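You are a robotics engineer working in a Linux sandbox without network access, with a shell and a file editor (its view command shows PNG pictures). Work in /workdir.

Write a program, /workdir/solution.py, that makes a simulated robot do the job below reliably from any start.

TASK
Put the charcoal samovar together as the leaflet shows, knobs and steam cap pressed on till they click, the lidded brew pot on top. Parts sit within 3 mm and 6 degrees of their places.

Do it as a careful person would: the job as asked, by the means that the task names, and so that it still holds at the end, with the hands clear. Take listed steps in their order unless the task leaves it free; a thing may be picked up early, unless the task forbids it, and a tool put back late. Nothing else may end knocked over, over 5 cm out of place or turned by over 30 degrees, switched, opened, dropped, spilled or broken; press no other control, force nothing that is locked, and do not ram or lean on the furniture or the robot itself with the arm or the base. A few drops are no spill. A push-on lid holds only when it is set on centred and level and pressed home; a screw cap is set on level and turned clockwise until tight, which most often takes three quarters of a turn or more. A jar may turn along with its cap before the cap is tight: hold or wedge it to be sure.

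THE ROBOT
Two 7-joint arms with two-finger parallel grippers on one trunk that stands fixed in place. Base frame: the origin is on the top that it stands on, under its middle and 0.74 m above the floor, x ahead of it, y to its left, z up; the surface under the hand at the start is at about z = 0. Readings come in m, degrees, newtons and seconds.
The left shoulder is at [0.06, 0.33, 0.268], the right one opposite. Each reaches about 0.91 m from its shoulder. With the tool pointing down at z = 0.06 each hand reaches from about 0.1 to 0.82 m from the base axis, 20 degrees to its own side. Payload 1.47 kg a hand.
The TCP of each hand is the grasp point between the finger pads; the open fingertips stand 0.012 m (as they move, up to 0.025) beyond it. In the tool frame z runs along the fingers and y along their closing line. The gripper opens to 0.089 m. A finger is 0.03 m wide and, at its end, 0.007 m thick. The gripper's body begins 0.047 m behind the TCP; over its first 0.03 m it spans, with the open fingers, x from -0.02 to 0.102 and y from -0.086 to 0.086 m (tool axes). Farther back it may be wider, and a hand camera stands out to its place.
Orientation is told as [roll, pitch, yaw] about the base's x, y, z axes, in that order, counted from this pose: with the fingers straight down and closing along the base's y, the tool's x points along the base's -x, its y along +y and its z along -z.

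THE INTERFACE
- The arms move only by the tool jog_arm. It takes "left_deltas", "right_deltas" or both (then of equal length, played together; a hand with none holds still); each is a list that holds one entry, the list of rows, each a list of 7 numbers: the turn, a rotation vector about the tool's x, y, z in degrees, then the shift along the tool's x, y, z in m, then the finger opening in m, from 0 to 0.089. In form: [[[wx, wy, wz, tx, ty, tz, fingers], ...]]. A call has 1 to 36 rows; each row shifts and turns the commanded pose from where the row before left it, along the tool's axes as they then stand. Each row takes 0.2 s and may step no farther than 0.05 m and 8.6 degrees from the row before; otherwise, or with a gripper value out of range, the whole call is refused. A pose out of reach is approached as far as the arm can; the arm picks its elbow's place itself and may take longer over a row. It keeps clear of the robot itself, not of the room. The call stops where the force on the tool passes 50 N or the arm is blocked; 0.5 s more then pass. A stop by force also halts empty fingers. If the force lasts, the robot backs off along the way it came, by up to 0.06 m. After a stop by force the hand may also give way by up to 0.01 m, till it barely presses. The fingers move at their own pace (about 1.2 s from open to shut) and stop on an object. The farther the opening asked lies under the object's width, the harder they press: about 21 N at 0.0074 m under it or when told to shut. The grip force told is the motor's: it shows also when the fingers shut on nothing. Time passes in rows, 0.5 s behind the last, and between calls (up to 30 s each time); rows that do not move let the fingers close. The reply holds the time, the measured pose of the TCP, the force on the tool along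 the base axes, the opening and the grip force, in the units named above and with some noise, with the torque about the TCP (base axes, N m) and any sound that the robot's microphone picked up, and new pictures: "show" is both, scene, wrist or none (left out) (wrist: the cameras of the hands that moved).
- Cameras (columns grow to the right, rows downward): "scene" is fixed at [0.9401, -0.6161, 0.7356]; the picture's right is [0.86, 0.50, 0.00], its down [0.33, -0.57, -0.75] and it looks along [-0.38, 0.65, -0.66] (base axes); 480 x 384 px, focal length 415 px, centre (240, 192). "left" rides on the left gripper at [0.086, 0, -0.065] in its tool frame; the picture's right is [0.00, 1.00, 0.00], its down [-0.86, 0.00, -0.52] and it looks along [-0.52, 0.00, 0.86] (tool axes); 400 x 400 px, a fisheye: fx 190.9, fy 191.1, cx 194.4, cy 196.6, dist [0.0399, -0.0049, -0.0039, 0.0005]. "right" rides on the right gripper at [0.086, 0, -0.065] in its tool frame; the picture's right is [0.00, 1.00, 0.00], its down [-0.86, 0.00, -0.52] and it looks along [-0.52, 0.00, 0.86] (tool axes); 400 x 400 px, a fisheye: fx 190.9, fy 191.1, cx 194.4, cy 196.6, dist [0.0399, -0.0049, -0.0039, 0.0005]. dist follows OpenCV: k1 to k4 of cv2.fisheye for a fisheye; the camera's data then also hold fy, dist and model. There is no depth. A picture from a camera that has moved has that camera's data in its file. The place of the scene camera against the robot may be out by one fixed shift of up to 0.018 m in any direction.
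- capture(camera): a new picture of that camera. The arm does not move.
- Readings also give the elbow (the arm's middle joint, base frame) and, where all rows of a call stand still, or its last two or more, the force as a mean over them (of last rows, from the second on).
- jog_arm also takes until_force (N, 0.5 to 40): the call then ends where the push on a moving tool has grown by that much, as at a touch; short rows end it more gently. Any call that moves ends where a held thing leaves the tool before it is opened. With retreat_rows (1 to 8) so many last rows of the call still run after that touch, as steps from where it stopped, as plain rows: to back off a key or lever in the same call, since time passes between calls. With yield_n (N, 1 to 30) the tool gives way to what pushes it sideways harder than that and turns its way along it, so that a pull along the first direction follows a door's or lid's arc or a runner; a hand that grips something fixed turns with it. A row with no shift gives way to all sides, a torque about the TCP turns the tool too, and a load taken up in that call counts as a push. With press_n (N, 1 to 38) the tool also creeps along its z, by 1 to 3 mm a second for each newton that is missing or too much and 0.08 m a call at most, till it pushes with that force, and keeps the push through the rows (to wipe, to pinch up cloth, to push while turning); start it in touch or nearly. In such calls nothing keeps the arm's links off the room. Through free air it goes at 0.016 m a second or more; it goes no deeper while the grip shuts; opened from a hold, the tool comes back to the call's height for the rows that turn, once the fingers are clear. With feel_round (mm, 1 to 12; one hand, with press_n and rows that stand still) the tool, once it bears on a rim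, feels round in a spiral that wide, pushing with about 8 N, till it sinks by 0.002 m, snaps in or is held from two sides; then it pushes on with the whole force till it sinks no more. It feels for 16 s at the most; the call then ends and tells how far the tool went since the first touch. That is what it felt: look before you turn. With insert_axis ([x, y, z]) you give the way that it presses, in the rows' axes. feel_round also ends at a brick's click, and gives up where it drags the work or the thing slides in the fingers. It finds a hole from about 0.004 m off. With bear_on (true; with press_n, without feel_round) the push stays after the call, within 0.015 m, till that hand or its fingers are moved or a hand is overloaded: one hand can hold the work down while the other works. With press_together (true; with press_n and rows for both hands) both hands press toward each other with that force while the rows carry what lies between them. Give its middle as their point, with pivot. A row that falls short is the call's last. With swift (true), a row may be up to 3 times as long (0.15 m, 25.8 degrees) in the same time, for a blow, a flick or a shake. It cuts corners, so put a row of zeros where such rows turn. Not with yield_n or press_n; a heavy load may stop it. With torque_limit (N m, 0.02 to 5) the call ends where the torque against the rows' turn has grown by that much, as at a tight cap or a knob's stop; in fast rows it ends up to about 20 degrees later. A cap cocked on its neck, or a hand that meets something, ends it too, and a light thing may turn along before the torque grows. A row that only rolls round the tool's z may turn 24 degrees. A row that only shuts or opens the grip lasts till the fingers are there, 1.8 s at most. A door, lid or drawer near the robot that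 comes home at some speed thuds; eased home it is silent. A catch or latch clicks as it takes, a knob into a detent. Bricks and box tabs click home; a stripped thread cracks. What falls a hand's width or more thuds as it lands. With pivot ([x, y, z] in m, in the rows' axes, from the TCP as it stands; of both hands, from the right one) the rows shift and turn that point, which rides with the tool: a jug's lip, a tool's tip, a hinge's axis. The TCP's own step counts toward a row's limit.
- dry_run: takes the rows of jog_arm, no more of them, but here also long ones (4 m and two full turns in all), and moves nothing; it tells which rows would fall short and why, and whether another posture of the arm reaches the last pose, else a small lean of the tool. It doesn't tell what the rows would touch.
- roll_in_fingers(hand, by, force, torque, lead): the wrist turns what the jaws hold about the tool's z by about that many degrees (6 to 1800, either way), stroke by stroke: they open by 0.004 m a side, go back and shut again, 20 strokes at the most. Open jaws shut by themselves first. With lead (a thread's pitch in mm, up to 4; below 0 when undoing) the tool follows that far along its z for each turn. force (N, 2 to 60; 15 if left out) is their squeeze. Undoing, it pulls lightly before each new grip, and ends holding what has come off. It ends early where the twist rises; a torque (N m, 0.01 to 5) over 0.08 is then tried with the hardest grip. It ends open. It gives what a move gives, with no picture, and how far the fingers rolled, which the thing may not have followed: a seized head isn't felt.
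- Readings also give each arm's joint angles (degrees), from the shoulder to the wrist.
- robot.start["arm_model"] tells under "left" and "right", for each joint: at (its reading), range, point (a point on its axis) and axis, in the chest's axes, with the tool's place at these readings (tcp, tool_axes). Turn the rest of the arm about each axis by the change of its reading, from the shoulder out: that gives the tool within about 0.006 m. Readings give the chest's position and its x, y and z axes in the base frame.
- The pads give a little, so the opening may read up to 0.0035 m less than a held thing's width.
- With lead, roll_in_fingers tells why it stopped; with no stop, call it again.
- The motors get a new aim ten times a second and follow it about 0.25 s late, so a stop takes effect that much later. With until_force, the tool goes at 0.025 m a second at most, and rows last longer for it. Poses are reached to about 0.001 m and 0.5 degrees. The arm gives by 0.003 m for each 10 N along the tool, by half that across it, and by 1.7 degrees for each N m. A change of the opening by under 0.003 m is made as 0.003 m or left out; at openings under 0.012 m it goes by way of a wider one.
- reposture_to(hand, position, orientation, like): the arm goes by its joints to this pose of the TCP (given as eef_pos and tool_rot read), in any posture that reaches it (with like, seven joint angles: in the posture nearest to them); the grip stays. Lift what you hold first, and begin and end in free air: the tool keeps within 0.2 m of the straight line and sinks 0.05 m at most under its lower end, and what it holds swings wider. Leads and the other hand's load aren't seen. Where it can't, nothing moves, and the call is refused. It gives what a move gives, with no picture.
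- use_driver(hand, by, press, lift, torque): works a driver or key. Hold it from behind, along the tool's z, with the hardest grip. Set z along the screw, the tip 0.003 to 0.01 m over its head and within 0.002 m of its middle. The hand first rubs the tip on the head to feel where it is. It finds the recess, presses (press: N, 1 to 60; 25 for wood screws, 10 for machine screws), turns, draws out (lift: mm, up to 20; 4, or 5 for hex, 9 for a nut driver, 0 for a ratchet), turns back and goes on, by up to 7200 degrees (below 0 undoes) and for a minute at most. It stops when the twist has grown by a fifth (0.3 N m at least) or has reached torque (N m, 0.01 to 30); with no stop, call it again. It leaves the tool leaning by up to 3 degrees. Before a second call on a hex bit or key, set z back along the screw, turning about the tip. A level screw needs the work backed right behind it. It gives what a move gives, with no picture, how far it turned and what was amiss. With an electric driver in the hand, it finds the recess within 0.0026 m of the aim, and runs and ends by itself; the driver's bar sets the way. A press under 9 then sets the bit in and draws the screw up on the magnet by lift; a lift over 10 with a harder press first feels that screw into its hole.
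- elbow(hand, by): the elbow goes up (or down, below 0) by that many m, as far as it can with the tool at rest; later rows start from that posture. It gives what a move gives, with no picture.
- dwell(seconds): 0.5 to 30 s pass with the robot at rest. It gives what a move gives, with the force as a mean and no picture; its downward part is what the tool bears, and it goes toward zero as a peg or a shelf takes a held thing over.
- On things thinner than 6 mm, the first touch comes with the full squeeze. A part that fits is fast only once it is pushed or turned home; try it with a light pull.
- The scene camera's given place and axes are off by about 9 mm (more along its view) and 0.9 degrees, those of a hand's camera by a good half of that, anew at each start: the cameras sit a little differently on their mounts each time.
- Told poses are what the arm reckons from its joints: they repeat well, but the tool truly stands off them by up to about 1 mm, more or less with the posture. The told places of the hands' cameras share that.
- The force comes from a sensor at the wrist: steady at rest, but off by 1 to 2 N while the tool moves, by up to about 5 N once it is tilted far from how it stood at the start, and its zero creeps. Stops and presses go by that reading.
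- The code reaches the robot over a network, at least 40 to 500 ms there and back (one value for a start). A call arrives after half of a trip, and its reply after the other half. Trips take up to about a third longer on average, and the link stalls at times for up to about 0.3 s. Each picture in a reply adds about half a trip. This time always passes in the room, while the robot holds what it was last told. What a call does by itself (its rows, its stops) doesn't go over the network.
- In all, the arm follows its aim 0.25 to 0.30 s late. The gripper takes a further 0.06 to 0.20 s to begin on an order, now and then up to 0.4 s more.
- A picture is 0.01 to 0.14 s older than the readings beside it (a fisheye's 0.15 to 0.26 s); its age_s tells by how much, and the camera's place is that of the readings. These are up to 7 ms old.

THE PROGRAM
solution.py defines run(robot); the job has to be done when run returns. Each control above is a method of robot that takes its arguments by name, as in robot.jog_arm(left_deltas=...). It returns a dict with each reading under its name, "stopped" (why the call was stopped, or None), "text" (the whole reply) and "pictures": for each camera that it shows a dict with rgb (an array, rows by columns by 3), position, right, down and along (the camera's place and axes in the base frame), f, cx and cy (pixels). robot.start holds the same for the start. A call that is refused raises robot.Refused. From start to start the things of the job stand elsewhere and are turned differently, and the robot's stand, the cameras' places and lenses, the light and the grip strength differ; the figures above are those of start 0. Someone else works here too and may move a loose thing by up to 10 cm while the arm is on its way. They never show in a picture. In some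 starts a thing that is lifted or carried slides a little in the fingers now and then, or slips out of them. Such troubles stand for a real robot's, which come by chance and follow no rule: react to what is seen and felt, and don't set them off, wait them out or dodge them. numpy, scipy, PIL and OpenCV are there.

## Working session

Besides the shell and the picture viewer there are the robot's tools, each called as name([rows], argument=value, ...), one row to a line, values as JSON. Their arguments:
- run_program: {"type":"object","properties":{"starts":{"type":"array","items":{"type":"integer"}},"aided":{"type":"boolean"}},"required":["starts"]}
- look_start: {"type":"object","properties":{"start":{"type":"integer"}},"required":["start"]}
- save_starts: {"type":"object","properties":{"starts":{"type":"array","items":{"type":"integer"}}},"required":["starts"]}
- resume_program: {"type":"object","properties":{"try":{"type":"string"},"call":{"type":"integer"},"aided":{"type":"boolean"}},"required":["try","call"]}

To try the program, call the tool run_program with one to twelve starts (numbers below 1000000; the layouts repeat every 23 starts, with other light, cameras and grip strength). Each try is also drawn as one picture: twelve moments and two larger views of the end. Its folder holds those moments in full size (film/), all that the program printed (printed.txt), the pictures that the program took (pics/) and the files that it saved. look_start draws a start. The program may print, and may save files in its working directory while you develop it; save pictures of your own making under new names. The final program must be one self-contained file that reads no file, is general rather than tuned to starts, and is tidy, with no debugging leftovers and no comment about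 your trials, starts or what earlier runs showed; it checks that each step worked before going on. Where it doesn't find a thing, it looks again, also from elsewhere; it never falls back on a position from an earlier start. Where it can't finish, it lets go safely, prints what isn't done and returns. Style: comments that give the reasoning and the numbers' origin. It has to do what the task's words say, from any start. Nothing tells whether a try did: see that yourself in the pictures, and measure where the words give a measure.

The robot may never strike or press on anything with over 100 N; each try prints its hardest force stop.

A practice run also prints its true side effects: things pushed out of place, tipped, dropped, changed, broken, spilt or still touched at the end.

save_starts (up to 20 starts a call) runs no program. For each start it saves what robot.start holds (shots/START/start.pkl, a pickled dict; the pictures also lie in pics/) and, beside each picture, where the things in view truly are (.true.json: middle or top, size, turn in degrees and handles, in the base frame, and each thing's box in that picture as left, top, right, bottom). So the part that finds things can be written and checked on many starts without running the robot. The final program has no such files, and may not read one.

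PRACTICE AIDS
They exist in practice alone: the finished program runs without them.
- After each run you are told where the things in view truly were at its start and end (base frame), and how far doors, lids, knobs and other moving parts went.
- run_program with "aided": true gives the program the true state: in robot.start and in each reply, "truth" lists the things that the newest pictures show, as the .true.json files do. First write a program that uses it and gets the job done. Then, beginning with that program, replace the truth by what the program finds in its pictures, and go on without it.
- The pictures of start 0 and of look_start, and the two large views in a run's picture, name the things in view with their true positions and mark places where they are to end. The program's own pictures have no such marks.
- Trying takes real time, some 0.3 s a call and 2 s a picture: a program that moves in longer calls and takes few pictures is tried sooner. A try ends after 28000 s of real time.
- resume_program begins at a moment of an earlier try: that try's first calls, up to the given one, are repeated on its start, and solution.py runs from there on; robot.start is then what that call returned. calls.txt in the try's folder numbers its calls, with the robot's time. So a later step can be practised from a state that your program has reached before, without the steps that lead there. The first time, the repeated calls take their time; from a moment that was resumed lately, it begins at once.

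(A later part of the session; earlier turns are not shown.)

```bash
cd /workdir && cat src/55_scene.py src/60_plan.py
```

```text
# ---------------------------------------------------------------- what is known of the table

class Scene:
    """The things as they are believed to lie. Parts are loose, placed on the samovar, or in a hand and in no list."""

    def __init__(self):
        self.samovar = self.leaflet = self.fixtures = None
        self.boards, self.loose, self.placed = [], [], []
        self.whole = SAMOVAR

    def things(self, *but):
        known = [self.samovar, self.leaflet, self.fixtures, *self.boards, *self.loose, *self.placed]
        return [thing for thing in known if thing and thing not in but]

    @property
    def assembly(self):
        """The samovar and what is on it, as one thing."""
        return Thing(self.whole, self.samovar.pose)

    @property
    def top(self):
        return self.whole.high[2]

    def set_placed(self, parts):
        self.placed = parts
        pieces = [piece.moved(self.samovar.pose.inv @ part.pose) for part in parts for piece in part.kind.shape.pieces]
        self.whole = Kind(SAMOVAR.name, SAMOVAR.shape.pieces + pieces, 2, period=360)

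    def move_samovar(self, pose):
        change = pose @ self.samovar.pose.inv
        for thing in [self.samovar] + self.placed:
            thing.pose = change @ thing.pose

    def ground(self, points):
        """The height of the table or board under points; or of the ring lid, on which a small part can come to lie."""
        height = np.zeros(points.shape[:-1])
        for board in self.boards:
            local = abs(board.pose.inv(points))
            height[(local[..., 0] < BOARD_HALF[0] * MM) & (local[..., 1] < BOARD_HALF[1] * MM)] = BOARD_TOP * MM
        for lid in (part for part in self.placed if part.kind is LID):
            height[span(points, lid.pose.p) < 0.045] = lid.pose.p[2] + 0.014
        return height

    def floor(self, points):
        """How low a hand may go. Before the things are found, it stays over the samovar's 0.15 m and, near the
        robot, over the leaflet's 0.265 m. Later it keeps over the tea glasses that stand beyond the left board."""
        if not self.boards:
            return np.where(points[..., 0] < FIELD[0, 0] + 0.02, 0.275, 0.155)
        beyond = points[..., 1] > max(board.pose.p[1] for board in self.boards) + 0.26
        return np.where(beyond, 0.11, self.ground(points))

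    def space(self, *but):
        return Space(self.things(*but), self.floor)


class Space:
    """The room that some things and the floor leave for a hand and its arm."""

    EASY = 0.008  # more room than this round the hand is no gain

    def __init__(self, things, floor):
        self.floor, self.strains = floor, {}
        self.points = np.asfortranarray(np.vstack([np.zeros((0, 3))] + [thing.cloud for thing in things]))
        # The leaflet is found to within a centimetre or so, and a touch high up could tip it.
        self.slack = np.concatenate([[]] + [np.minimum(thing.cloud[:, 2] / 12, 0.015) * (thing.kind is LEAFLET)
                                            for thing in things])
        self.tall = np.flatnonzero(self.points[:, 2] > 0.08)[::5]

    def height(self, tool, hand):
        """Of the hand's lowest corner over the floor."""
        corners = tool(hand.corners)
        return (corners[:, 2] - self.floor(corners)).min()

    def room(self, tool, hand, shifts=((0, 0, 0),), most=EASY):
        """The narrowest gap between the things and the hand at that pose, shifted in these ways."""
        shifts = np.array(shifts) @ tool.R
        local = tool.R.T @ (self.points.T - tool.p[:, None])

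        def within(points, slack, low, high):
            outside = np.maximum(low[:, None] - points, points - high[:, None])
            return np.flatnonzero(np.maximum(np.maximum(*outside[:2]), outside[2]) < most + slack)

        near = within(local, self.slack, hand.low + shifts.min(0), hand.high + shifts.max(0))
        local, slack = local[:, near], self.slack[near]
        for shift in shifts:
            if most > 0:
                near = within(local, slack, hand.low + shift, hand.high + shift)
                most = (hand.distance(local[:, near].T - shift) - slack[near]).min(initial=most)
        return most

    def link_room(self, chain, joints):
        """The narrowest gap between the things and the arm's links, which are 55 mm in radius."""
        room = 1
        for a, b in pairwise(chain.forward(joints)[1][[0, 2, 3, 4, 6]]):
            off = self.points[self.tall] - a
            off -= np.clip(off @ (b - a) / ((b - a) @ (b - a)), 0, 1)[:, None] * (b - a)
            room = (np.linalg.norm(off, axis=1) - self.slack[self.tall] - 0.055).min(initial=room)
        return room

    def strain(self, arm, tool):
        """0 for an easy posture, growing towards the limits, inf beyond them. The limits keep off the stretched
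        elbow, the straight wrist (where the arm flips), the ends of the joints' ranges, the things and the parked
        hand. A hand that leans sideways needs some of the last joint's range to rise. Like poses share one answer."""
        key = arm.name, *np.round(tool.p / 0.01), *np.round(tool.R.ravel() / 0.03)
        if key not in self.strains:
            q = arm.chain.solve(tool)
            margins = np.array([-1] if q is None else [
                q[3] - 30, 172 - q[3], q[5] - 14, 150 - q[5], 110 - abs(q[4]), 168 - abs(q[6]) - abs(q[4]) / 2,
                self.link_room(arm.chain, q) / MM, 220 + arm.chain.side * tool.p[1] / MM])
            self.strains[key] = np.inf if margins.min() < 0 else (np.maximum(1 - margins / 25, 0) ** 2).sum()
        return self.strains[key]

    def access(self, tool, width, rise, clearances):
        """The cost of the narrow places for a hand that carries a part straight up or down by rise, and that
        comes or goes along its fingers, opened by one of the clearances; and the best opening."""
        carrying = self.room(tool, hand_at(width), np.arange(0, rise + MM, 0.0125)[:, None] * Z)
        best = np.inf, None
        for k, clearance in enumerate(clearances):
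            opening = min(width + clearance, WIDE)
            room = self.room(tool, hand_at(opening), np.linspace(0, -HOVER, 4)[:, None] * tool.axis, carrying)
            cost = (1 - room / self.EASY) ** 2 + 0.3 * k
            if room > 0.001 and cost < best[0]:
                best = cost, opening
            if room == carrying:
                break
        return best
# ---------------------------------------------------------------- planning grasps and views
# Costs are in one measure: 1 is about as bad as a joint at its limit or a gap that has all but closed.

HOVER = 0.045  # the open hand stops this far back from a grasp to look
LIFT = 0.025   # a part goes straight up by this much first, which takes the key out of its holder
MOST_LEAN = 62  # at more the gripper's side meets the table

# Where a part can be pinched: the height on its axis and the width there, how far the fingertips should reach past
# that point (all mm), the directions of the closing line, and a cost. Holds by the ends are for tight places.
AROUND = [heading(azimuth) for azimuth in range(0, 360, 15)]
HOLDS = {GRIP: [(0, 18, 7, AROUND, 0), (0, 55, 7, (Z, -Z), 1.5)],
         KEY: [(38.2, 5.8, 10, (Y, -Y), 0), (38.2, 31.8, 7, (X, -X), 0.5), (38.2, 31.8, 4.5, (X, -X), 0.7)],
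         FLUE: [(107, 32, 12, AROUND, 0.2), (13, 32, 12, AROUND, 0.2), (60, 32, 12, AROUND, 0)],
         LID: [(26, 43.2, 6.5, AROUND, 0)],
         CAP: [(11, 16.8, 6, AROUND, 0), (4, 16.8, 6, AROUND, 0.2), (8.85, 17.7, 6, (Z, -Z), 1)],
         KNOB: [(16.6, 19.6, 7.5, AROUND, 0), (4, 17.2, 5, AROUND, 0.5), (10.4, 20.8, 6, (Z, -Z), 1)],
         CROWN: [(28.6, 58, 8.6, AROUND, 0), (4, 41.6, 5, AROUND, 0.5), (17, 34, 12, (Z, -Z), 1)],
         POT: [(32, 58, 12, AROUND, 0)],
         POT_LID: [(20, 13.6, 5.5, AROUND, 0), (8, 40, 6, AROUND, 0.5)]}

Grasp = namedtuple('Grasp', 'pose width cost')  # pose: of the tool, in the part's frame
Placing = namedtuple('Placing', 'cost pose opening')  # pose: of the part
Plan = namedtuple('Plan', 'cost arm grasp opening placing')


@cache
def grasps_of(kind):
    """The holds with the hand pitched about the closing line, and with the part in the middle of the pads or near
    a corner of them, which lets a leaning hand come closer to the ground."""
    grasps = []
    for height, width, depth, lines, cost in HOLDS[kind]:
        frames = [Pose(Z * height * MM, swing(Y, line)) for line in lines]
        for pitch, side, past in product(range(0, 360, 10), (0, 5, -5, 9.5, -9.5, 12, -12), {depth, min(depth - 2, 5)}):
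            R = turn(Y * pitch) @ DOWN
            tool = Pose(-R @ (side * MM, 0, tip_of(width * MM) - past * MM), R)
            grasps += [Grasp(frame @ tool, width * MM, cost + (side / 15) ** 2 + 0.05 * (depth - past)) for frame in frames]
    return grasps


def symmetries(kind, period=None):
    """The turns of a part about its middle that change nothing."""
    return [Pose().nudged(np.r_[0, 0, 0, flip, 0, 0], kind.middle) @ Pose(R=turn(Z * spin))
            for flip in (0, 180)[:1 + kind.reversible] for spin in range(0, 360, period or kind.period or 15)]


def lean_cost(downward, easy=MOST_LEAN):
    lean = np.degrees(np.arccos(np.clip(downward, -1, 1)))
    return np.where(lean <= min(1.35 * easy, MOST_LEAN), (lean / easy) ** 2, np.inf)


class Destination:
    """Where a part may be put: in any of the attitudes at any of the level sites, each a pose with a cost."""

    def __init__(self, space, attitudes, sites, easy_lean, rise):
        self.space, self.easy_lean, self.rise, self.known = space, easy_lean, rise, {}
        self.attitudes, self.sites = attitudes, sorted(sites, key=lambda site: site[0])
        self.costs = np.array([cost for cost, _ in attitudes])
        self.ups = np.array([pose.R[2] for _, pose in attitudes])

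    def priors(self, axes):
        """The cost of each attitude for a tool that points along these axes of the part."""
        return lean_cost(-axes @ self.ups.T, self.easy_lean) + self.costs

    def visit(self, arm, tool, width):
        """The cost of setting down with the tool at that pose, and the opening to let go with."""
        key = arm.name, width, *np.round(tool.p, 4), *np.round(tool.R.ravel(), 2)
            # Where a corner of the pads meets the ground first, the part may fall the last few millimetres.
            fall = max(MM - self.space.height(tool, hand_at(width)), 0)
            cost, opening = fall / 0.004 if fall < 0.006 else np.inf, None
            tool = tool.shifted(Z * fall)
            for pose in (tool, tool.shifted(Z * self.rise)):
                if cost < np.inf:
                    cost += self.space.strain(arm, pose) / 2
            if cost < np.inf:
                narrowness, opening = self.space.access(tool, width, self.rise, (0.012, 0.007))
                cost += narrowness
            self.known[key] = cost, opening

    def best(self, arm, grasp, limit=np.inf, now=None):
        """The best placing under the limit for a part in that grasp, or None; near the tool's pose now, if given."""
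        priors, best = self.priors(grasp.pose.axis), None
        for k in np.argsort(priors):
            for site_cost, site in self.sites:
                pose = site @ self.attitudes[k][1]
                cost, tool = priors[k] + site_cost, pose @ grasp.pose
                if cost >= limit - 0.05:
                    break
                if now:
                    cost += np.linalg.norm(turn_of(now.R.T @ tool.R)) / 40 + span(now.p, tool.p) / 0.05
                if cost < limit:
                    more, opening = self.visit(arm, tool, grasp.width)
                    if cost + more < limit:
                        best, limit = Placing(cost + more, pose, opening), cost + more
        return best


def onto(scene, part, seat):
    """A part's seat as a destination. The part comes in from above all that is built, and the hand stays near
    upright. The key alone, which hardly stands by itself, may be brought straight from lying with a leaning hand."""
    kind = part.kind
    rise = scene.top + 0.02 - Thing(kind, seat).cloud[:, 2].min()
    return Destination(scene.space(part), [(0, Pose(R=seat.R) @ s) for s in symmetries(kind)], [(0, Pose(seat.p))],
                       MOST_LEAN if kind is KEY else 32, rise)


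def aside(scene, part, arms, tilts, bound_for):
    """A free spot on a board as a destination, for the part tilted in one of these ways (cost, degrees). The spot is
    within easy reach of the arm that is nearest now, and of the other if only that can go on to where it is bound."""
    kind = part.kind
    attitudes = []
    for (cost, tilt), spin in product(tilts, symmetries(kind, 15)):
        pose = Pose(R=turn(X * tilt)) @ spin
        attitudes.append((cost, pose.shifted(-at_height(pose(kind.middle), pose(kind.cloud)[:, 2].min()))))
    half = np.array(BOARD_HALF) * MM - kind.high[1] - 0.025
    spots = np.vstack([board.pose(at_height(lattice(-half, half, 0.015).reshape(-1, 2), BOARD_TOP * MM))
                       for board in scene.boards])
    taken = np.vstack([thing.cloud for thing in scene.things(*scene.boards)])
    room = KDTree(taken[:, :2]).query(spots[:, :2])[0] - span(attitudes[-1][1](kind.cloud), 0).max()
    costs = np.where(room > 0.008, np.maximum(1 - room / 0.06, 0) ** 2, np.inf) + span(spots, part.middle)
    arm = min(arms, key=lambda arm: span(arm.chain.shoulder, part.middle))
    for carrier in [arm] if span(arm.chain.shoulder, bound_for) < 0.68 else arms:
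        costs += np.maximum(span(spots, carrier.chain.shoulder) - 0.56, 0) / 0.05
    space, sites = scene.space(part), []
    # A site is turned so that a hand can lean over it from the side to which the part's top is tilted.
    leaning = Pose(0.035 * Z, turn(X * 45) @ turn(Z * 90) @ DOWN)
    while len(sites) < 48 and costs.min() < np.inf:
        spot, cost = spots[costs.argmin()], costs.min()
        costs[span(spots, spot) < 0.05] = np.inf
        for yaw in (0, 30, 150, 180, 210, 330):
            site = Pose(spot, turn(Z * (bearing(spot - arm.chain.shoulder) + yaw)))
            ease = min(space.strain(arm, tool) + 2 - space.room(tool, hand_at(0.04), most=0.02) / 0.01
                       for tool in (site @ leaning, site @ leaning @ Pose(R=turn(Z * 180))))
            sites.append((cost + min(ease, 1.5), site))
    return Destination(space, attitudes, sites, MOST_LEAN, LIFT)


def resting_places(scene, arms, part, bound_for):
    """Where a part can be put to be taken anew, and whether that rights it: on its foot, or else on its side.
    A squat part may be let go somewhat tilted, by 0.4 of the angle at which it would topple."""
    kind = part.kind
    if kind is not GRIP:
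        foot = kind.cloud[kind.cloud[:, 2] < 0.2 * MM, 0].max()
        tilts = [(1.5, 0)] if kind is KEY else [(0, 0), (0.5, 0.4 * bearing((kind.middle[2], foot)))]
        yield aside(scene, part, arms, tilts, bound_for), part.tipped
    if part.tipped or kind is KEY:
        tilts = [(0, 90 if kind.reversible else 85)] + [(0.5, 120)] * (kind in (KNOB, CAP))
        yield aside(scene, part, arms, tilts, bound_for), False


def plan_move(scene, arms, part, destination, limit=np.inf):
    """The best arm, grasp and placing to bring the part to the destination at a cost under the limit, or None."""
    space, own = scene.space(part), Space([part], scene.floor)
    grasps = grasps_of(part.kind)
    axes = np.array([grasp.pose.axis for grasp in grasps])
    # A part that is held far to one side of its middle would swing down in the fingers.
    levers = span(part.pose([grasp.pose(Z * tip_of(grasp.width)) for grasp in grasps]), part.middle)
    picking = (np.array([grasp.cost for grasp in grasps]) + lean_cost(-axes @ part.pose.R[2])
               + (np.maximum(levers - 0.02, 0) / 0.02) ** 2)
    priors = picking + destination.priors(axes).min(1) + (destination.sites or [(np.inf,)])[0][0]
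    best = Plan(limit, *[None] * 4)
    for k in np.argsort(priors):
        if priors[k] >= best.cost - 0.15:
            break
        grasp = grasps[k]
        tool = part.pose @ grasp.pose
        if space.height(tool, hand_at(grasp.width)) < 0.0007 or own.room(tool, hand_at(grasp.width + 0.0015)) <= 0:
            continue
        narrowness = None
        for arm in arms:
            strain = sum(space.strain(arm, pose) for pose in (tool, tool.shifted(-HOVER * tool.axis))) / 2
            if priors[k] + strain >= best.cost:
                continue
            if narrowness is None:
                narrowness, opening = space.access(tool, grasp.width, 2 * LIFT, (0.02, 0.011, 0.006))
                if opening and own.room(tool, hand_at(opening), np.linspace(0, -HOVER, 6)[:, None] * tool.axis) < MM:
                    narrowness = np.inf
            cost = picking[k] + strain + narrowness
            if cost < best.cost and (placing := destination.best(arm, grasp, best.cost - cost)):
                best = Plan(cost + placing.cost, arm, grasp, opening, placing)
    return best if best.arm else None


def plan_press(scene, arms, part):
    """The arm and the tool pose with which the shut fingertips rest on top of a part.
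    A hand that has to lean touches with the outer edge of one tip, 7 mm from the middle."""
    destination, options = onto(scene, part, part.pose), []
    for arm, lean in product(arms, range(-30, 31, 10)):
        R = turn(X * lean) @ DOWN
        contact = (0, -0.007 * np.sign(lean), tip_of(0))
        grasp = Grasp(Pose(Z * part.kind.high[2] - R @ contact, R), 0, 0)
        if placing := destination.best(arm, grasp):
            options.append((placing.cost + 0.3 * arm.parked, arm, placing.pose @ grasp.pose))
    if not options:
        raise Trouble(f'no hand can get at the {part.kind.name} to press it')
    return min(options, key=lambda option: option[0])[1:]


def viewpoints(scene, arm, target, distance, count, elevations, subject=None):
    """Up to count tool poses from which the camera sees the target from different sides, in an order that turns
    the wrist one way. subject is the thing that is looked at."""
    space, hiders = scene.space(), scene.things(subject)
    outward = np.cross(unit(at_height(target - arm.chain.shoulder, 0)), Z)
    options = []
    for yaw, elevation, farther, lean in product(range(0, 360, 20), elevations, (1, 1.3, 1.7), (0, 15, 30)):
        direction = turn(Z * yaw) @ turn(Y * elevation) @ -X
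        R = turn(outward * lean) @ turn(Z * yaw) @ DOWN
        if angle(R @ LENS.axis, -direction) < 35:
            cost = 2 * (farther - 1) + lean / 40 + abs(elevation - elevations[0]) / 40
            options.append((cost, direction, Pose(target + farther * distance * direction - R @ LENS.p, R)))

    @cache
    def cost_of(k):
        cost, direction, tool = options[k]
        eye, hand = tool(LENS.p), hand_at(WIDE)
        if (space.height(tool, hand) < 0.015 or space.strain(arm, tool) == np.inf or space.room(tool, hand, most=0.015) < 0.015
                or hand.cast(LENS.p, -direction[None] @ tool.R, 0.005)[0] < np.inf):
            return np.inf
        rays = unit(target + 0.008 * SIGHTS[::20] - eye)
        hidden = np.min([np.full(len(rays), 9)] + [thing.cast(eye, rays)[0] for thing in hiders], 0)
        return cost + space.strain(arm, tool) + 3 * np.mean(hidden < np.linalg.norm(target - eye) - 0.02)

    chosen = []
    spacing = min(55, 170 / count)
    for _ in range(count):
        crowding = [sum(4 * max(1 - angle(direction, options[j][1]) / spacing, 0) ** 2 for j in chosen)
                    for _, direction, _ in options]
        best, least = None, 5
        for k in sorted(range(len(options)), key=lambda k: options[k][0] + crowding[k]):
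            if options[k][0] + crowding[k] < least - 0.05 and cost_of(k) + crowding[k] < least:
                best, least = k, cost_of(k) + crowding[k]
        chosen += [] if best is None else [best]
    poses = sorted((options[k][2] for k in set(chosen)), key=lambda tool: arm.chain.solve(tool)[6])
    return poses if arm.read('joint angles')[6] < 0 else poses[::-1]


def plan_route(scene, arm, goal, opening):
    """The lowest way to the goal: straight up to a first pose, by the joints to a second (given with its joint
    angles), straight down. Since anything may have been moved by 10 cm, it passes over the height of the tallest
    loose part, and over the samovar's within that much of it."""
    chain, space = arm.chain, scene.space()
    tallest = max([0.065] + [top for part in scene.loose if (top := part.cloud[:, 2].max()) < 0.14])
    hands = Hand(arm.width, arm.load), Hand(arm.width if arm.load else opening, arm.load)

    def raised(pose, hand, height):
        """Where the arm can't reach so high, or something overhangs, the pose is drawn back as well."""
        low, needed = chain.solve(pose), space.room(pose, hand, most=0.002)
        inward, back = unit(at_height(chain.shoulder - pose.p, 0)), -at_height(pose.axis, 0)
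        for aside_by in (0 * Z, 0.03 * inward, 0.06 * back, 0.06 * inward, 0.12 * back, 0.1 * inward, *0.06 * np.array(AROUND[::3])):
            shift = Z * max(height - pose.p[2], 0) + aside_by
            q = chain.solve(pose.shifted(shift))
            if (q is not None and q[3] > 22 and q[5] > 8 and abs(q[6]) < 172 and (low is None or abs(q[6] - low[6]) < 90)
                    and space.room(pose, hand, np.linspace(0, 1, 10)[1:, None] * shift, 0.002) >= needed - 0.001):
                return pose.shifted(shift), q
        return None

    def clear(q):
        tool, hand = chain.forward(q)[0], hands[1]
        corners = tool(hand.corners)
        if scene.samovar:
            near = span(corners, scene.samovar.pose.p) < 0.2
            if (corners[:, 2] < np.where(near, scene.top, tallest) + 0.015).any():
                return False
        return space.height(tool, hand) > 0.015 and space.room(tool, hand, most=0.02) == 0.02 and space.link_room(chain, q) > 0

    for height in np.arange(min(arm.pose.p[2], goal.p[2]), 0.45, 0.025):
        up, down = raised(arm.pose, hands[0], height), raised(goal, hands[1], height)
        if up and down and all(map(clear, np.linspace(up[1], down[1], int(abs(down[1] - up[1])[:6].max() / 2
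                                                                          + abs(down[1] - up[1])[6] / 15) + 2))):
            return up[0], *down
    raise Trouble(f'the {arm.name} arm finds no free way')
```

```bash
cd /workdir && cat src/70_job.py
```

```text
# ---------------------------------------------------------------- the job

# The leaflet's steps in their order. Each part has its place on a base (mm, in the base's frame), is free of the
# others when entry mm above it, and finds its way in from about play mm off.
Step = namedtuple('Step', 'kind base place entry play')
STEPS = [Step(kind, base, Pose(np.array(at) * MM, turn(X * 90 * (kind is GRIP))), entry * MM, play * MM)
         for kind, base, at, entry, play in [
             (GRIP, SAMOVAR, (88, 0, 125.6), 13, 2), (GRIP, SAMOVAR, (-88, 0, 125.6), 13, 2),
             (KEY, SAMOVAR, (0, -88, 72.5), 18, 2.5), (FLUE, SAMOVAR, (0, 0, 66.4), 15, 3), (LID, SAMOVAR, (0, 0, 143), 43, 3),
             (CAP, LID, (0, 40, 13.5), 8, 1.5), (KNOB, LID, (40, 0, 14), 7.5, 1.5), (KNOB, LID, (-40, 0, 14), 7.5, 1.5),
             (CROWN, LID, (0, 0, 32), 11, 2.5), (POT, CROWN, (0, 0, 24), 10, 2.5), (POT_LID, POT, (0, 0, 45), 7, 2)]]
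PRESSED = CAP, KNOB
SEARCH_ORDER = LID, FLUE, POT, CROWN, POT_LID, KEY, GRIP, KNOB, CAP  # large and plain ones first

SEEN = 0.35  # a thing that is there has about 0.6 of its edges borne out, one that is not about 0.2
TOUCH = 3    # N, just over the noise of the force reading while the tool moves
BUMP = 7     # N, on ways that should be free


class Job:
    """Finds the things, and takes the steps one by one, each till it is seen or felt to have worked."""

    def __init__(self, robot):
        self.link, self.scene = Link(robot), Scene()
        self.arms = [Arm(self.link, name) for name in ('left', 'right')]
        self.surveys = 0

    def seat_of(self, step):
        base = next(thing for thing in [self.scene.samovar] + self.scene.placed if thing.kind is step.base)
        return base.pose @ step.place

    # ------------------------------------------------------------ getting about

    def go(self, arm, goal, opening):
        up, down, joints = plan_route(self.scene, arm, goal, opening)
        if arm.off(up) > 1.5:
            arm.move(up, 0.015 if arm.load else 0.03)
        if not arm.load:
            arm.set_opening(opening)
        arm.swing_to(down, joints)
        arm.creep(goal, 0.01, BUMP)

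    def park(self, arms):
        for arm in arms:
            if not arm.parked:
                self.go(arm, arm.berth, WIDE)

    def travel(self, arm, goal, opening=WIDE):
        """Only one arm is over the table at a time."""
        self.park([other for other in self.arms if other is not arm])
        self.go(arm, goal, opening)

    # ------------------------------------------------------------ looking

    def look_at(self, target, distance, count, elevations, subject=None, arms=None):
        """Pictures of the target from several sides, by an empty hand: best the one that is out, else the nearer."""
        arms = sorted((arm for arm in arms or self.arms if not arm.load),
                      key=lambda arm: np.linalg.norm(arm.chain.shoulder - target) + 0.1 * arm.parked)
        for arm in arms:
            poses = viewpoints(self.scene, arm, target, distance, count, elevations, subject)
            if len(poses) >= (2 if arm is arms[-1] else count):
                views = []
                for pose in poses:
                    self.travel(arm, pose)
                    views.append(arm.look())
                return views
        raise Trouble('no hand finds room to look from')

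    def survey(self, arm):
        """Pictures of that arm's half of the table; each survey is taken from other places."""
        self.surveys += 1
        shift = 0.06 * heading(110 * self.surveys) * (self.surveys > 2)
        return self.look_at(np.array([0.52, arm.chain.side * 0.27, 0]) + shift, 0.325, 6, (63, 75), arms=[arm])

    def calibrate(self, arm):
        """Finds the samovar and corrects the mount of that hand's camera on it. Gives a survey by that hand."""
        for _ in range(3):
            arm.camera.mount = Pose()
            wide = self.survey(arm)
            body = find_standing(BODY, [Evidence(view, []) for view in wide], (0.3, -0.3), (0.8, 0.3), 0.02, [0])
            self.scene.samovar = self.scene.samovar or Thing(SAMOVAR, body.pose)
            self.scene.move_samovar(Pose(body.pose.p, self.scene.samovar.pose.R))
            near = self.look_at(body.pose.p + 0.11 * Z, 0.2, 5, (50, 75), self.scene.samovar, [arm])
            samovar = find_samovar(SAMOVAR, near, [], body.pose.p, calibrate=True)
            samovar = fit(samovar, near + wide, [], level(0.003, 2), (4, 3, 2, 2, 1.5, 1.5), calibrate=True)
            if min(support(samovar, [view], [])[0] for view in near) > SEEN and self.bears_out(samovar, near, []) > 0.45:
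                self.scene.move_samovar(samovar.pose)
                return wide
        raise Trouble('the samovar is not found')

    def take_bearings(self):
        scene = self.scene
        views = [view for arm in self.arms for view in self.calibrate(arm)]
        evidence = [Evidence(view, scene.things()) for view in views]
        scene.leaflet = find_leaflet(evidence, scene.things())
        for e in evidence:
            e.explain(scene.leaflet)
        scene.boards = find_boards(evidence, scene.things())
        scene.fixtures = find_fixtures(scene.boards, views, scene.things())
        self.find_parts(evidence)

    def find_parts(self, evidence):
        """Looks for all parts that are not accounted for."""
        scene = self.scene
        missing = Counter(step.kind for step in STEPS) - Counter(part.kind for part in scene.placed + scene.loose)
        for kind in sorted(missing.elements(), key=SEARCH_ORDER.index):
            if part := find_part(kind, evidence, scene.things(), scene.ground):
                scene.loose.append(part)
                for e in evidence:
                    e.explain(part)

    def review(self):
        """Finds the samovar anew, and all that lies on the table."""
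        scene = self.scene
        scene.loose = [part for part in scene.loose if part.aloft]
        views = [view for arm in self.arms for view in self.survey(arm)]
        self.refind_samovar()
        self.find_parts([Evidence(view, scene.things()) for view in views])

    @staticmethod
    def bears_out(samovar, views, others):
        """The support for the samovar's place and, by its fittings, for its turn; 1 if too little of it shows."""
        parts = (samovar, others), (Thing(FITTINGS, samovar.pose), others + [samovar])
        shares = [support(thing, views, hiders) for thing, hiders in parts]
        return min([1] + [share for share, length in shares if length > 150])

    def track_samovar(self, views, others):
        """Follows small shifts of the samovar, which slides at a light push. Tells if it is still there."""
        samovar = fit(self.scene.assembly, views, others, level(0.003, 2), (6, 4, 3, 2, 1.5))
        if self.bears_out(samovar, views, others) < SEEN:
            return False
        self.scene.move_samovar(samovar.pose)
        return True

    def refind_samovar(self):
        scene = self.scene
        for distance in (0.28, 0.34):
            views = self.look_at(scene.samovar.pose.p + Z * scene.top / 2, distance, 3, (58, 70), scene.samovar)
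            others = scene.things(scene.samovar, *scene.placed)
            samovar = find_samovar(scene.whole, views, others, scene.samovar.pose.p)
            if self.bears_out(samovar, views, others) > SEEN:
                return scene.move_samovar(samovar.pose)
        raise Trouble('the samovar is not found again')

    def seek(self, kind, near, views, ruled_out):
        """A part of that kind that is not known yet: in these views, else on a new survey of the nearer half of the
        table, else of both. Till all is seen, a doubtful find does not count."""
        scene = self.scene
        arms = sorted(self.arms, key=lambda arm: np.linalg.norm(arm.chain.shoulder - near))
        for arm, least in zip([None] + arms, (0.8, 0.75, 0.4)):
            views = views + self.survey(arm) if arm else views
            evidence = [Evidence(view, scene.things()) for view in views]
            if views and (part := find_part(kind, evidence, scene.things(), scene.ground, ruled_out, least)):
                scene.loose.append(part)
                return part
        raise Trouble(f'the {kind.name} is not found')

    def locate(self, kind, near):
        """The loose part of that kind which is nearest to a place, as close pictures show it."""
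        scene, ruled_out = self.scene, []
        known = [part for part in scene.loose if part.kind is kind]
        part = min(known, key=lambda p: np.linalg.norm(p.middle - near)) if known else self.seek(kind, near, [], [])
        while True:
            views = self.look_at(part.middle, 0.13 + kind.radius, 3, (58, 45, 72), part)
            found, value = examine(part, views, scene.things(part), scene.ground)
            if value > SEEN:
                part.pose = found.pose
                return part
            scene.loose.remove(part)
            ruled_out.append(part.middle)
            if len(ruled_out) > 3:
                raise Surprise(f'the {kind.name} is not where it seemed to be')
            part = self.seek(kind, part.middle, views, ruled_out)

    def check_load(self, arm, view):
        held, share = find_load(arm.held, view, self.scene.things())
        if share > 0.7 * SEEN:
            arm.load = Thing(held.kind, view.tool.inv @ held.pose)

    # ------------------------------------------------------------ taking and putting

    def take(self, part, plan):
        arm, grasp, others = plan.arm, plan.grasp, self.scene.things(part)
        tool = part.pose @ grasp.pose
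        self.travel(arm, tool.shifted(-HOVER * tool.axis), plan.opening)
        view = arm.look()
        seen = fit(part, [view], others, level(0.0015, 2), (3, 2, 1.5))
        share, length = support(seen, [view], others)
        if length > 20 and share < 0.7 * SEEN:
            raise Trouble(f'the {part.kind.name} has moved')
        part.pose = seen.pose
        tool = part.pose @ grasp.pose
        arm.settle(tool.shifted(-HOVER * tool.axis), 1.5)
        try:
            arm.creep(tool, 0.005, 5)
            arm.settle(tool, 0.7)
            arm.set_opening(0)
            if abs(arm.width - grasp.width) > 0.0035:
                raise Trouble(f'the fingers did not close on the {part.kind.name} as they should')
        except Trouble:
            arm.let_go(plan.opening)
            raise
        # The pads have drawn the part to their middle; across them it is where it lay.
        load = grasp.pose.inv.shifted((tool.p - arm.pose.p) @ tool.R * (1, 0, 1))
        arm.load, arm.load_width, arm.taken_at = Thing(part.kind, load), arm.width, arm.pose
        self.scene.loose.remove(part)
        arm.move(arm.pose.shifted(Z * LIFT), 0.008)

    def release(self, arm, opening):
        part = arm.held
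        self.scene.loose.append(part)
        arm.let_go(opening)
        return part

    @staticmethod
    def aim(arm, destination, now=None):
        """The tool's pose and the opening for putting the load there, as it now sits in the fingers."""
        placing = destination.best(arm, arm.grasp, now=now)
        if not placing:
            raise Trouble(f'the {arm.load.kind.name} cannot be put down the way it is held')
        return placing.pose @ arm.grasp.pose, placing.opening

    def put_aside(self, arm, destination):
        tool, _ = self.aim(arm, destination)
        self.travel(arm, tool.shifted(Z * (destination.rise + 0.01)))
        self.check_load(arm, arm.look())
        tool, opening = self.aim(arm, destination, arm.pose)
        arm.settle(tool.shifted(Z * destination.rise), 1.5)
        arm.move(tool.shifted(-Z * 0.008), 0.002, TOUCH)
        self.release(arm, opening)

    def line_up(self, arm, step):
        """Brings the load close over its seat, guided by pictures that show both. Gives the aim."""
        scene, tool = self.scene, None

        def aim(now):
            destination = onto(scene, arm.load, self.seat_of(step))
            return *self.aim(arm, destination, now), destination.rise

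        for _ in range(4):
            tool, _, rise = aim(tool)
            self.travel(arm, tool.shifted(Z * rise))
            view = arm.look()
            self.check_load(arm, view)
            if not self.track_samovar([view], [arm.held]):
                self.refind_samovar()
                continue
            tool = aim(tool)[0]
            arm.creep(tool.shifted(Z * rise), 0.01, BUMP)
            arm.creep(tool.shifted(Z * (step.entry + 0.006)), 0.004, TOUCH + 1)
            view = arm.look()
            self.check_load(arm, view)
            if self.track_samovar([view], [arm.held]):
                return aim(tool)[:2]
        raise Trouble(f'the {step.kind.name} could not be lined up')

    @staticmethod
    def feel_in(arm, tool, step):
        """Lowers the load till it is home, with the tool at that pose. Where it lands on a rim, it hops round
        the aim: feeling sideways would drag the samovar along. 8 N is the most that does not slide a part."""
        for hop in [0 * X] + [ring * step.play * heading(yaw + 30 * ring) for ring in (1, 2) for yaw in range(0, 360, 60)]:
            over = tool.shifted(hop + Z * (step.entry + 0.004))
            if hop.any():
                arm.move(Pose(at_height(arm.pose.p, over.p[2]), over.R), 0.005)
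            arm.settle(over, 0.4)
            for force in (TOUCH, 8):
                if not arm.move(tool.shifted(hop - Z * 0.005), 0.002, force):
                    raise Trouble(f'the {step.kind.name} met no seat')
                gap = arm.pose.p[2] - tool.p[2]
                if gap < 0.0025:
                    return
                if gap > step.entry - 0.003:
                    break
        raise Trouble(f'the {step.kind.name} does not go in')

    def sits(self, part, step):
        """The task allows 3 mm and 6 degrees; the rest is for the error of the measurement. A part that is still to be
        pressed home only has to be on its pin."""
        shift, tilt = difference(part, self.seat_of(step))
        return shift < 0.005 and tilt < 20 if step.kind in PRESSED else shift < 0.0025 and tilt < 4.5

    def confirm(self, part, step):
        scene, kind = self.scene, step.kind
        views = self.look_at(part.middle, 0.13 + kind.radius, 2 + (kind is LID), (45, 58, 35), part)
        if not self.track_samovar(views, [part]):
            self.refind_samovar()
        others = scene.things(part)
        found = fit(Thing(kind, self.seat_of(step)), views, others, loose(0.002, 3), (5, 4, 3, 2, 1.5))
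        if kind is LID:
            found = fit(with_pins_found(found, views, others), views, others, loose(0.001, 2), (2, 1.5))
        if support(found, views, others)[0] < SEEN or not self.sits(found, step):
            raise Trouble(f'the {kind.name} does not sit right')
        part.pose = found.pose

    def press(self, part, step):
        """A part slides in the fingers long before it clicks, so it is pressed with the shut fingertips. Such a fit
        may take about 35 N; the robot stops by itself at 50."""
        part.pose = self.seat_of(step)
        arm, tool = plan_press(self.scene, self.arms, part)
        self.travel(arm, tool.shifted(Z * 0.015), 0)
        arm.settle(tool.shifted(Z * 0.015), 0.7)
        felt = arm.move(tool.shifted(-Z * 0.005), 0.002, TOUCH) and arm.pose.p[2] > tool.p[2] - 0.003
        if felt and not self.link.clicked:
            arm.press_down(42)
        arm.move(tool.shifted(Z * 0.02), 0.005)
        if not (felt or self.link.clicked):
            raise Trouble(f'the {part.kind.name} is not felt on its seat')

    # ------------------------------------------------------------ one step

    def best_move(self, part, seat, attempt):
        """The plan that takes the part to its seat, or to where it is better to take, and that resting place.
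        A detour that does not right the part must save more with every attempt."""
        best, least = None, np.inf
        ready = part.kind in (GRIP, KEY) or not part.tipped
        if plan := ready and plan_move(self.scene, self.arms, part, onto(self.scene, part, seat)):
            best, least = (plan, None), plan.cost
        for rest, rights_it in resting_places(self.scene, self.arms, part, seat.p) if least > 1.8 else ():
            surcharge = 0.5 if rights_it else 1.8 + attempt
            if plan := plan_move(self.scene, self.arms, part, rest, least - surcharge):
                best, least = (plan, rest), plan.cost + surcharge
        return best

    def choose(self, part, step, attempt):
        """What to move, how, and where to unless it is the seat: the part, or else a neighbour that is in the way."""
        scene, seat = self.scene, self.seat_of(step)
        if move := self.best_move(part, seat, attempt):
            return part, *move
        for other in [other for other in scene.loose if other is not part and span(other.middle, part.middle) < 0.13]:
            scene.loose.remove(other)
            in_the_way = self.best_move(part, seat, attempt)
            scene.loose.append(other)
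            if in_the_way:
                other = self.locate(other.kind, other.middle)
                for rest, _ in resting_places(scene, self.arms, other, seat.p):
                    if plan := plan_move(scene, self.arms, other, rest):
                        return other, plan, rest
        raise Trouble(f'no hand can get at the {part.kind.name}')

    def advance(self, step, attempt):
        """Moves one part, and gives it if it has come to its place."""
        part = self.locate(step.kind, self.seat_of(step).p)
        if not self.sits(part, step):
            part, plan, destination = self.choose(part, step, attempt)
            self.take(part, plan)
            if destination:
                return self.put_aside(plan.arm, destination)
            tool, opening = self.line_up(plan.arm, step)
            self.feel_in(plan.arm, tool, step)
            part = self.release(plan.arm, opening)
            if step.kind not in PRESSED:
                self.confirm(part, step)
        if step.kind in PRESSED and not self.link.clicked:
            self.press(part, step)
        return part

    def free_hands(self):
        """A part that was lost is looked for under the hand. One that is still held is put down on a board, or failing
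        that where it was taken."""
        scene = self.scene
        for arm in self.arms:
            if arm.load and not arm.gripping:
                part, seat, arm.load = arm.held, self.seat_of(STEPS[len(scene.placed)]), None
                fallen = part.pose.shifted(-Z * (part.cloud[:, 2] - scene.ground(part.cloud)).min())
                scene.loose.append(Thing(part.kind, seat if span(part.middle, seat.p) < 0.015 else fallen))
            if arm.load:
                places = resting_places(scene, [arm], arm.held, scene.samovar.pose.p)
                if destination := next((place for place, _ in places if place.best(arm, arm.grasp)), None):
                    self.put_aside(arm, destination)
                else:
                    self.travel(arm, arm.taken_at.shifted(Z * LIFT))
                    arm.move(arm.taken_at, 0.002, TOUCH)
                    self.release(arm, min(arm.load_width + 0.01, WIDE))

    def do(self, step):
        """After a surprise, and after every third other trouble, the whole table is looked over."""
        scene, doubts = self.scene, 0
        self.link.clicked = False
        for attempt in range(12):
            try:
                self.free_hands()
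                if doubts >= 3:
                    doubts = 0
                    self.review()
                if part := self.advance(step, attempt):
                    break
            except Trouble as trouble:
                print(f'Trying again: {trouble}.')
                doubts += 3 if isinstance(trouble, Surprise) else 1
        else:
            raise Trouble(f'the {step.kind.name} could not be put in its place')
        if step.kind in PRESSED and not self.link.clicked:
            print(f'The {step.kind.name} was pressed hard, but no click was heard.')
        # A seated part is level at its seat's height; its place and turn count as they were seen.
        seat = self.seat_of(step)
        yaw = (bearing(seat.R.T @ part.pose.R[:, 0]) + 90) % 180 - 90 if step.kind.period else 0
        part.pose = Pose(at_height(part.middle, seat.p[2]), turn(Z * yaw) @ seat.R)
        scene.loose.remove(part)
        scene.set_placed(scene.placed + [part])


def run(robot):
    job = Job(robot)
    try:
        job.take_bearings()
        for step in STEPS:
            job.do(step)
    except Trouble as trouble:
        print(f'Giving up: {trouble}. Not in place:', ', '.join(step.kind.name for step in STEPS[len(job.scene.placed):]))
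    try:
        job.free_hands()
        job.park(job.arms)
    except Trouble as trouble:
        print(f'The hands are not clear: {trouble}.')
```

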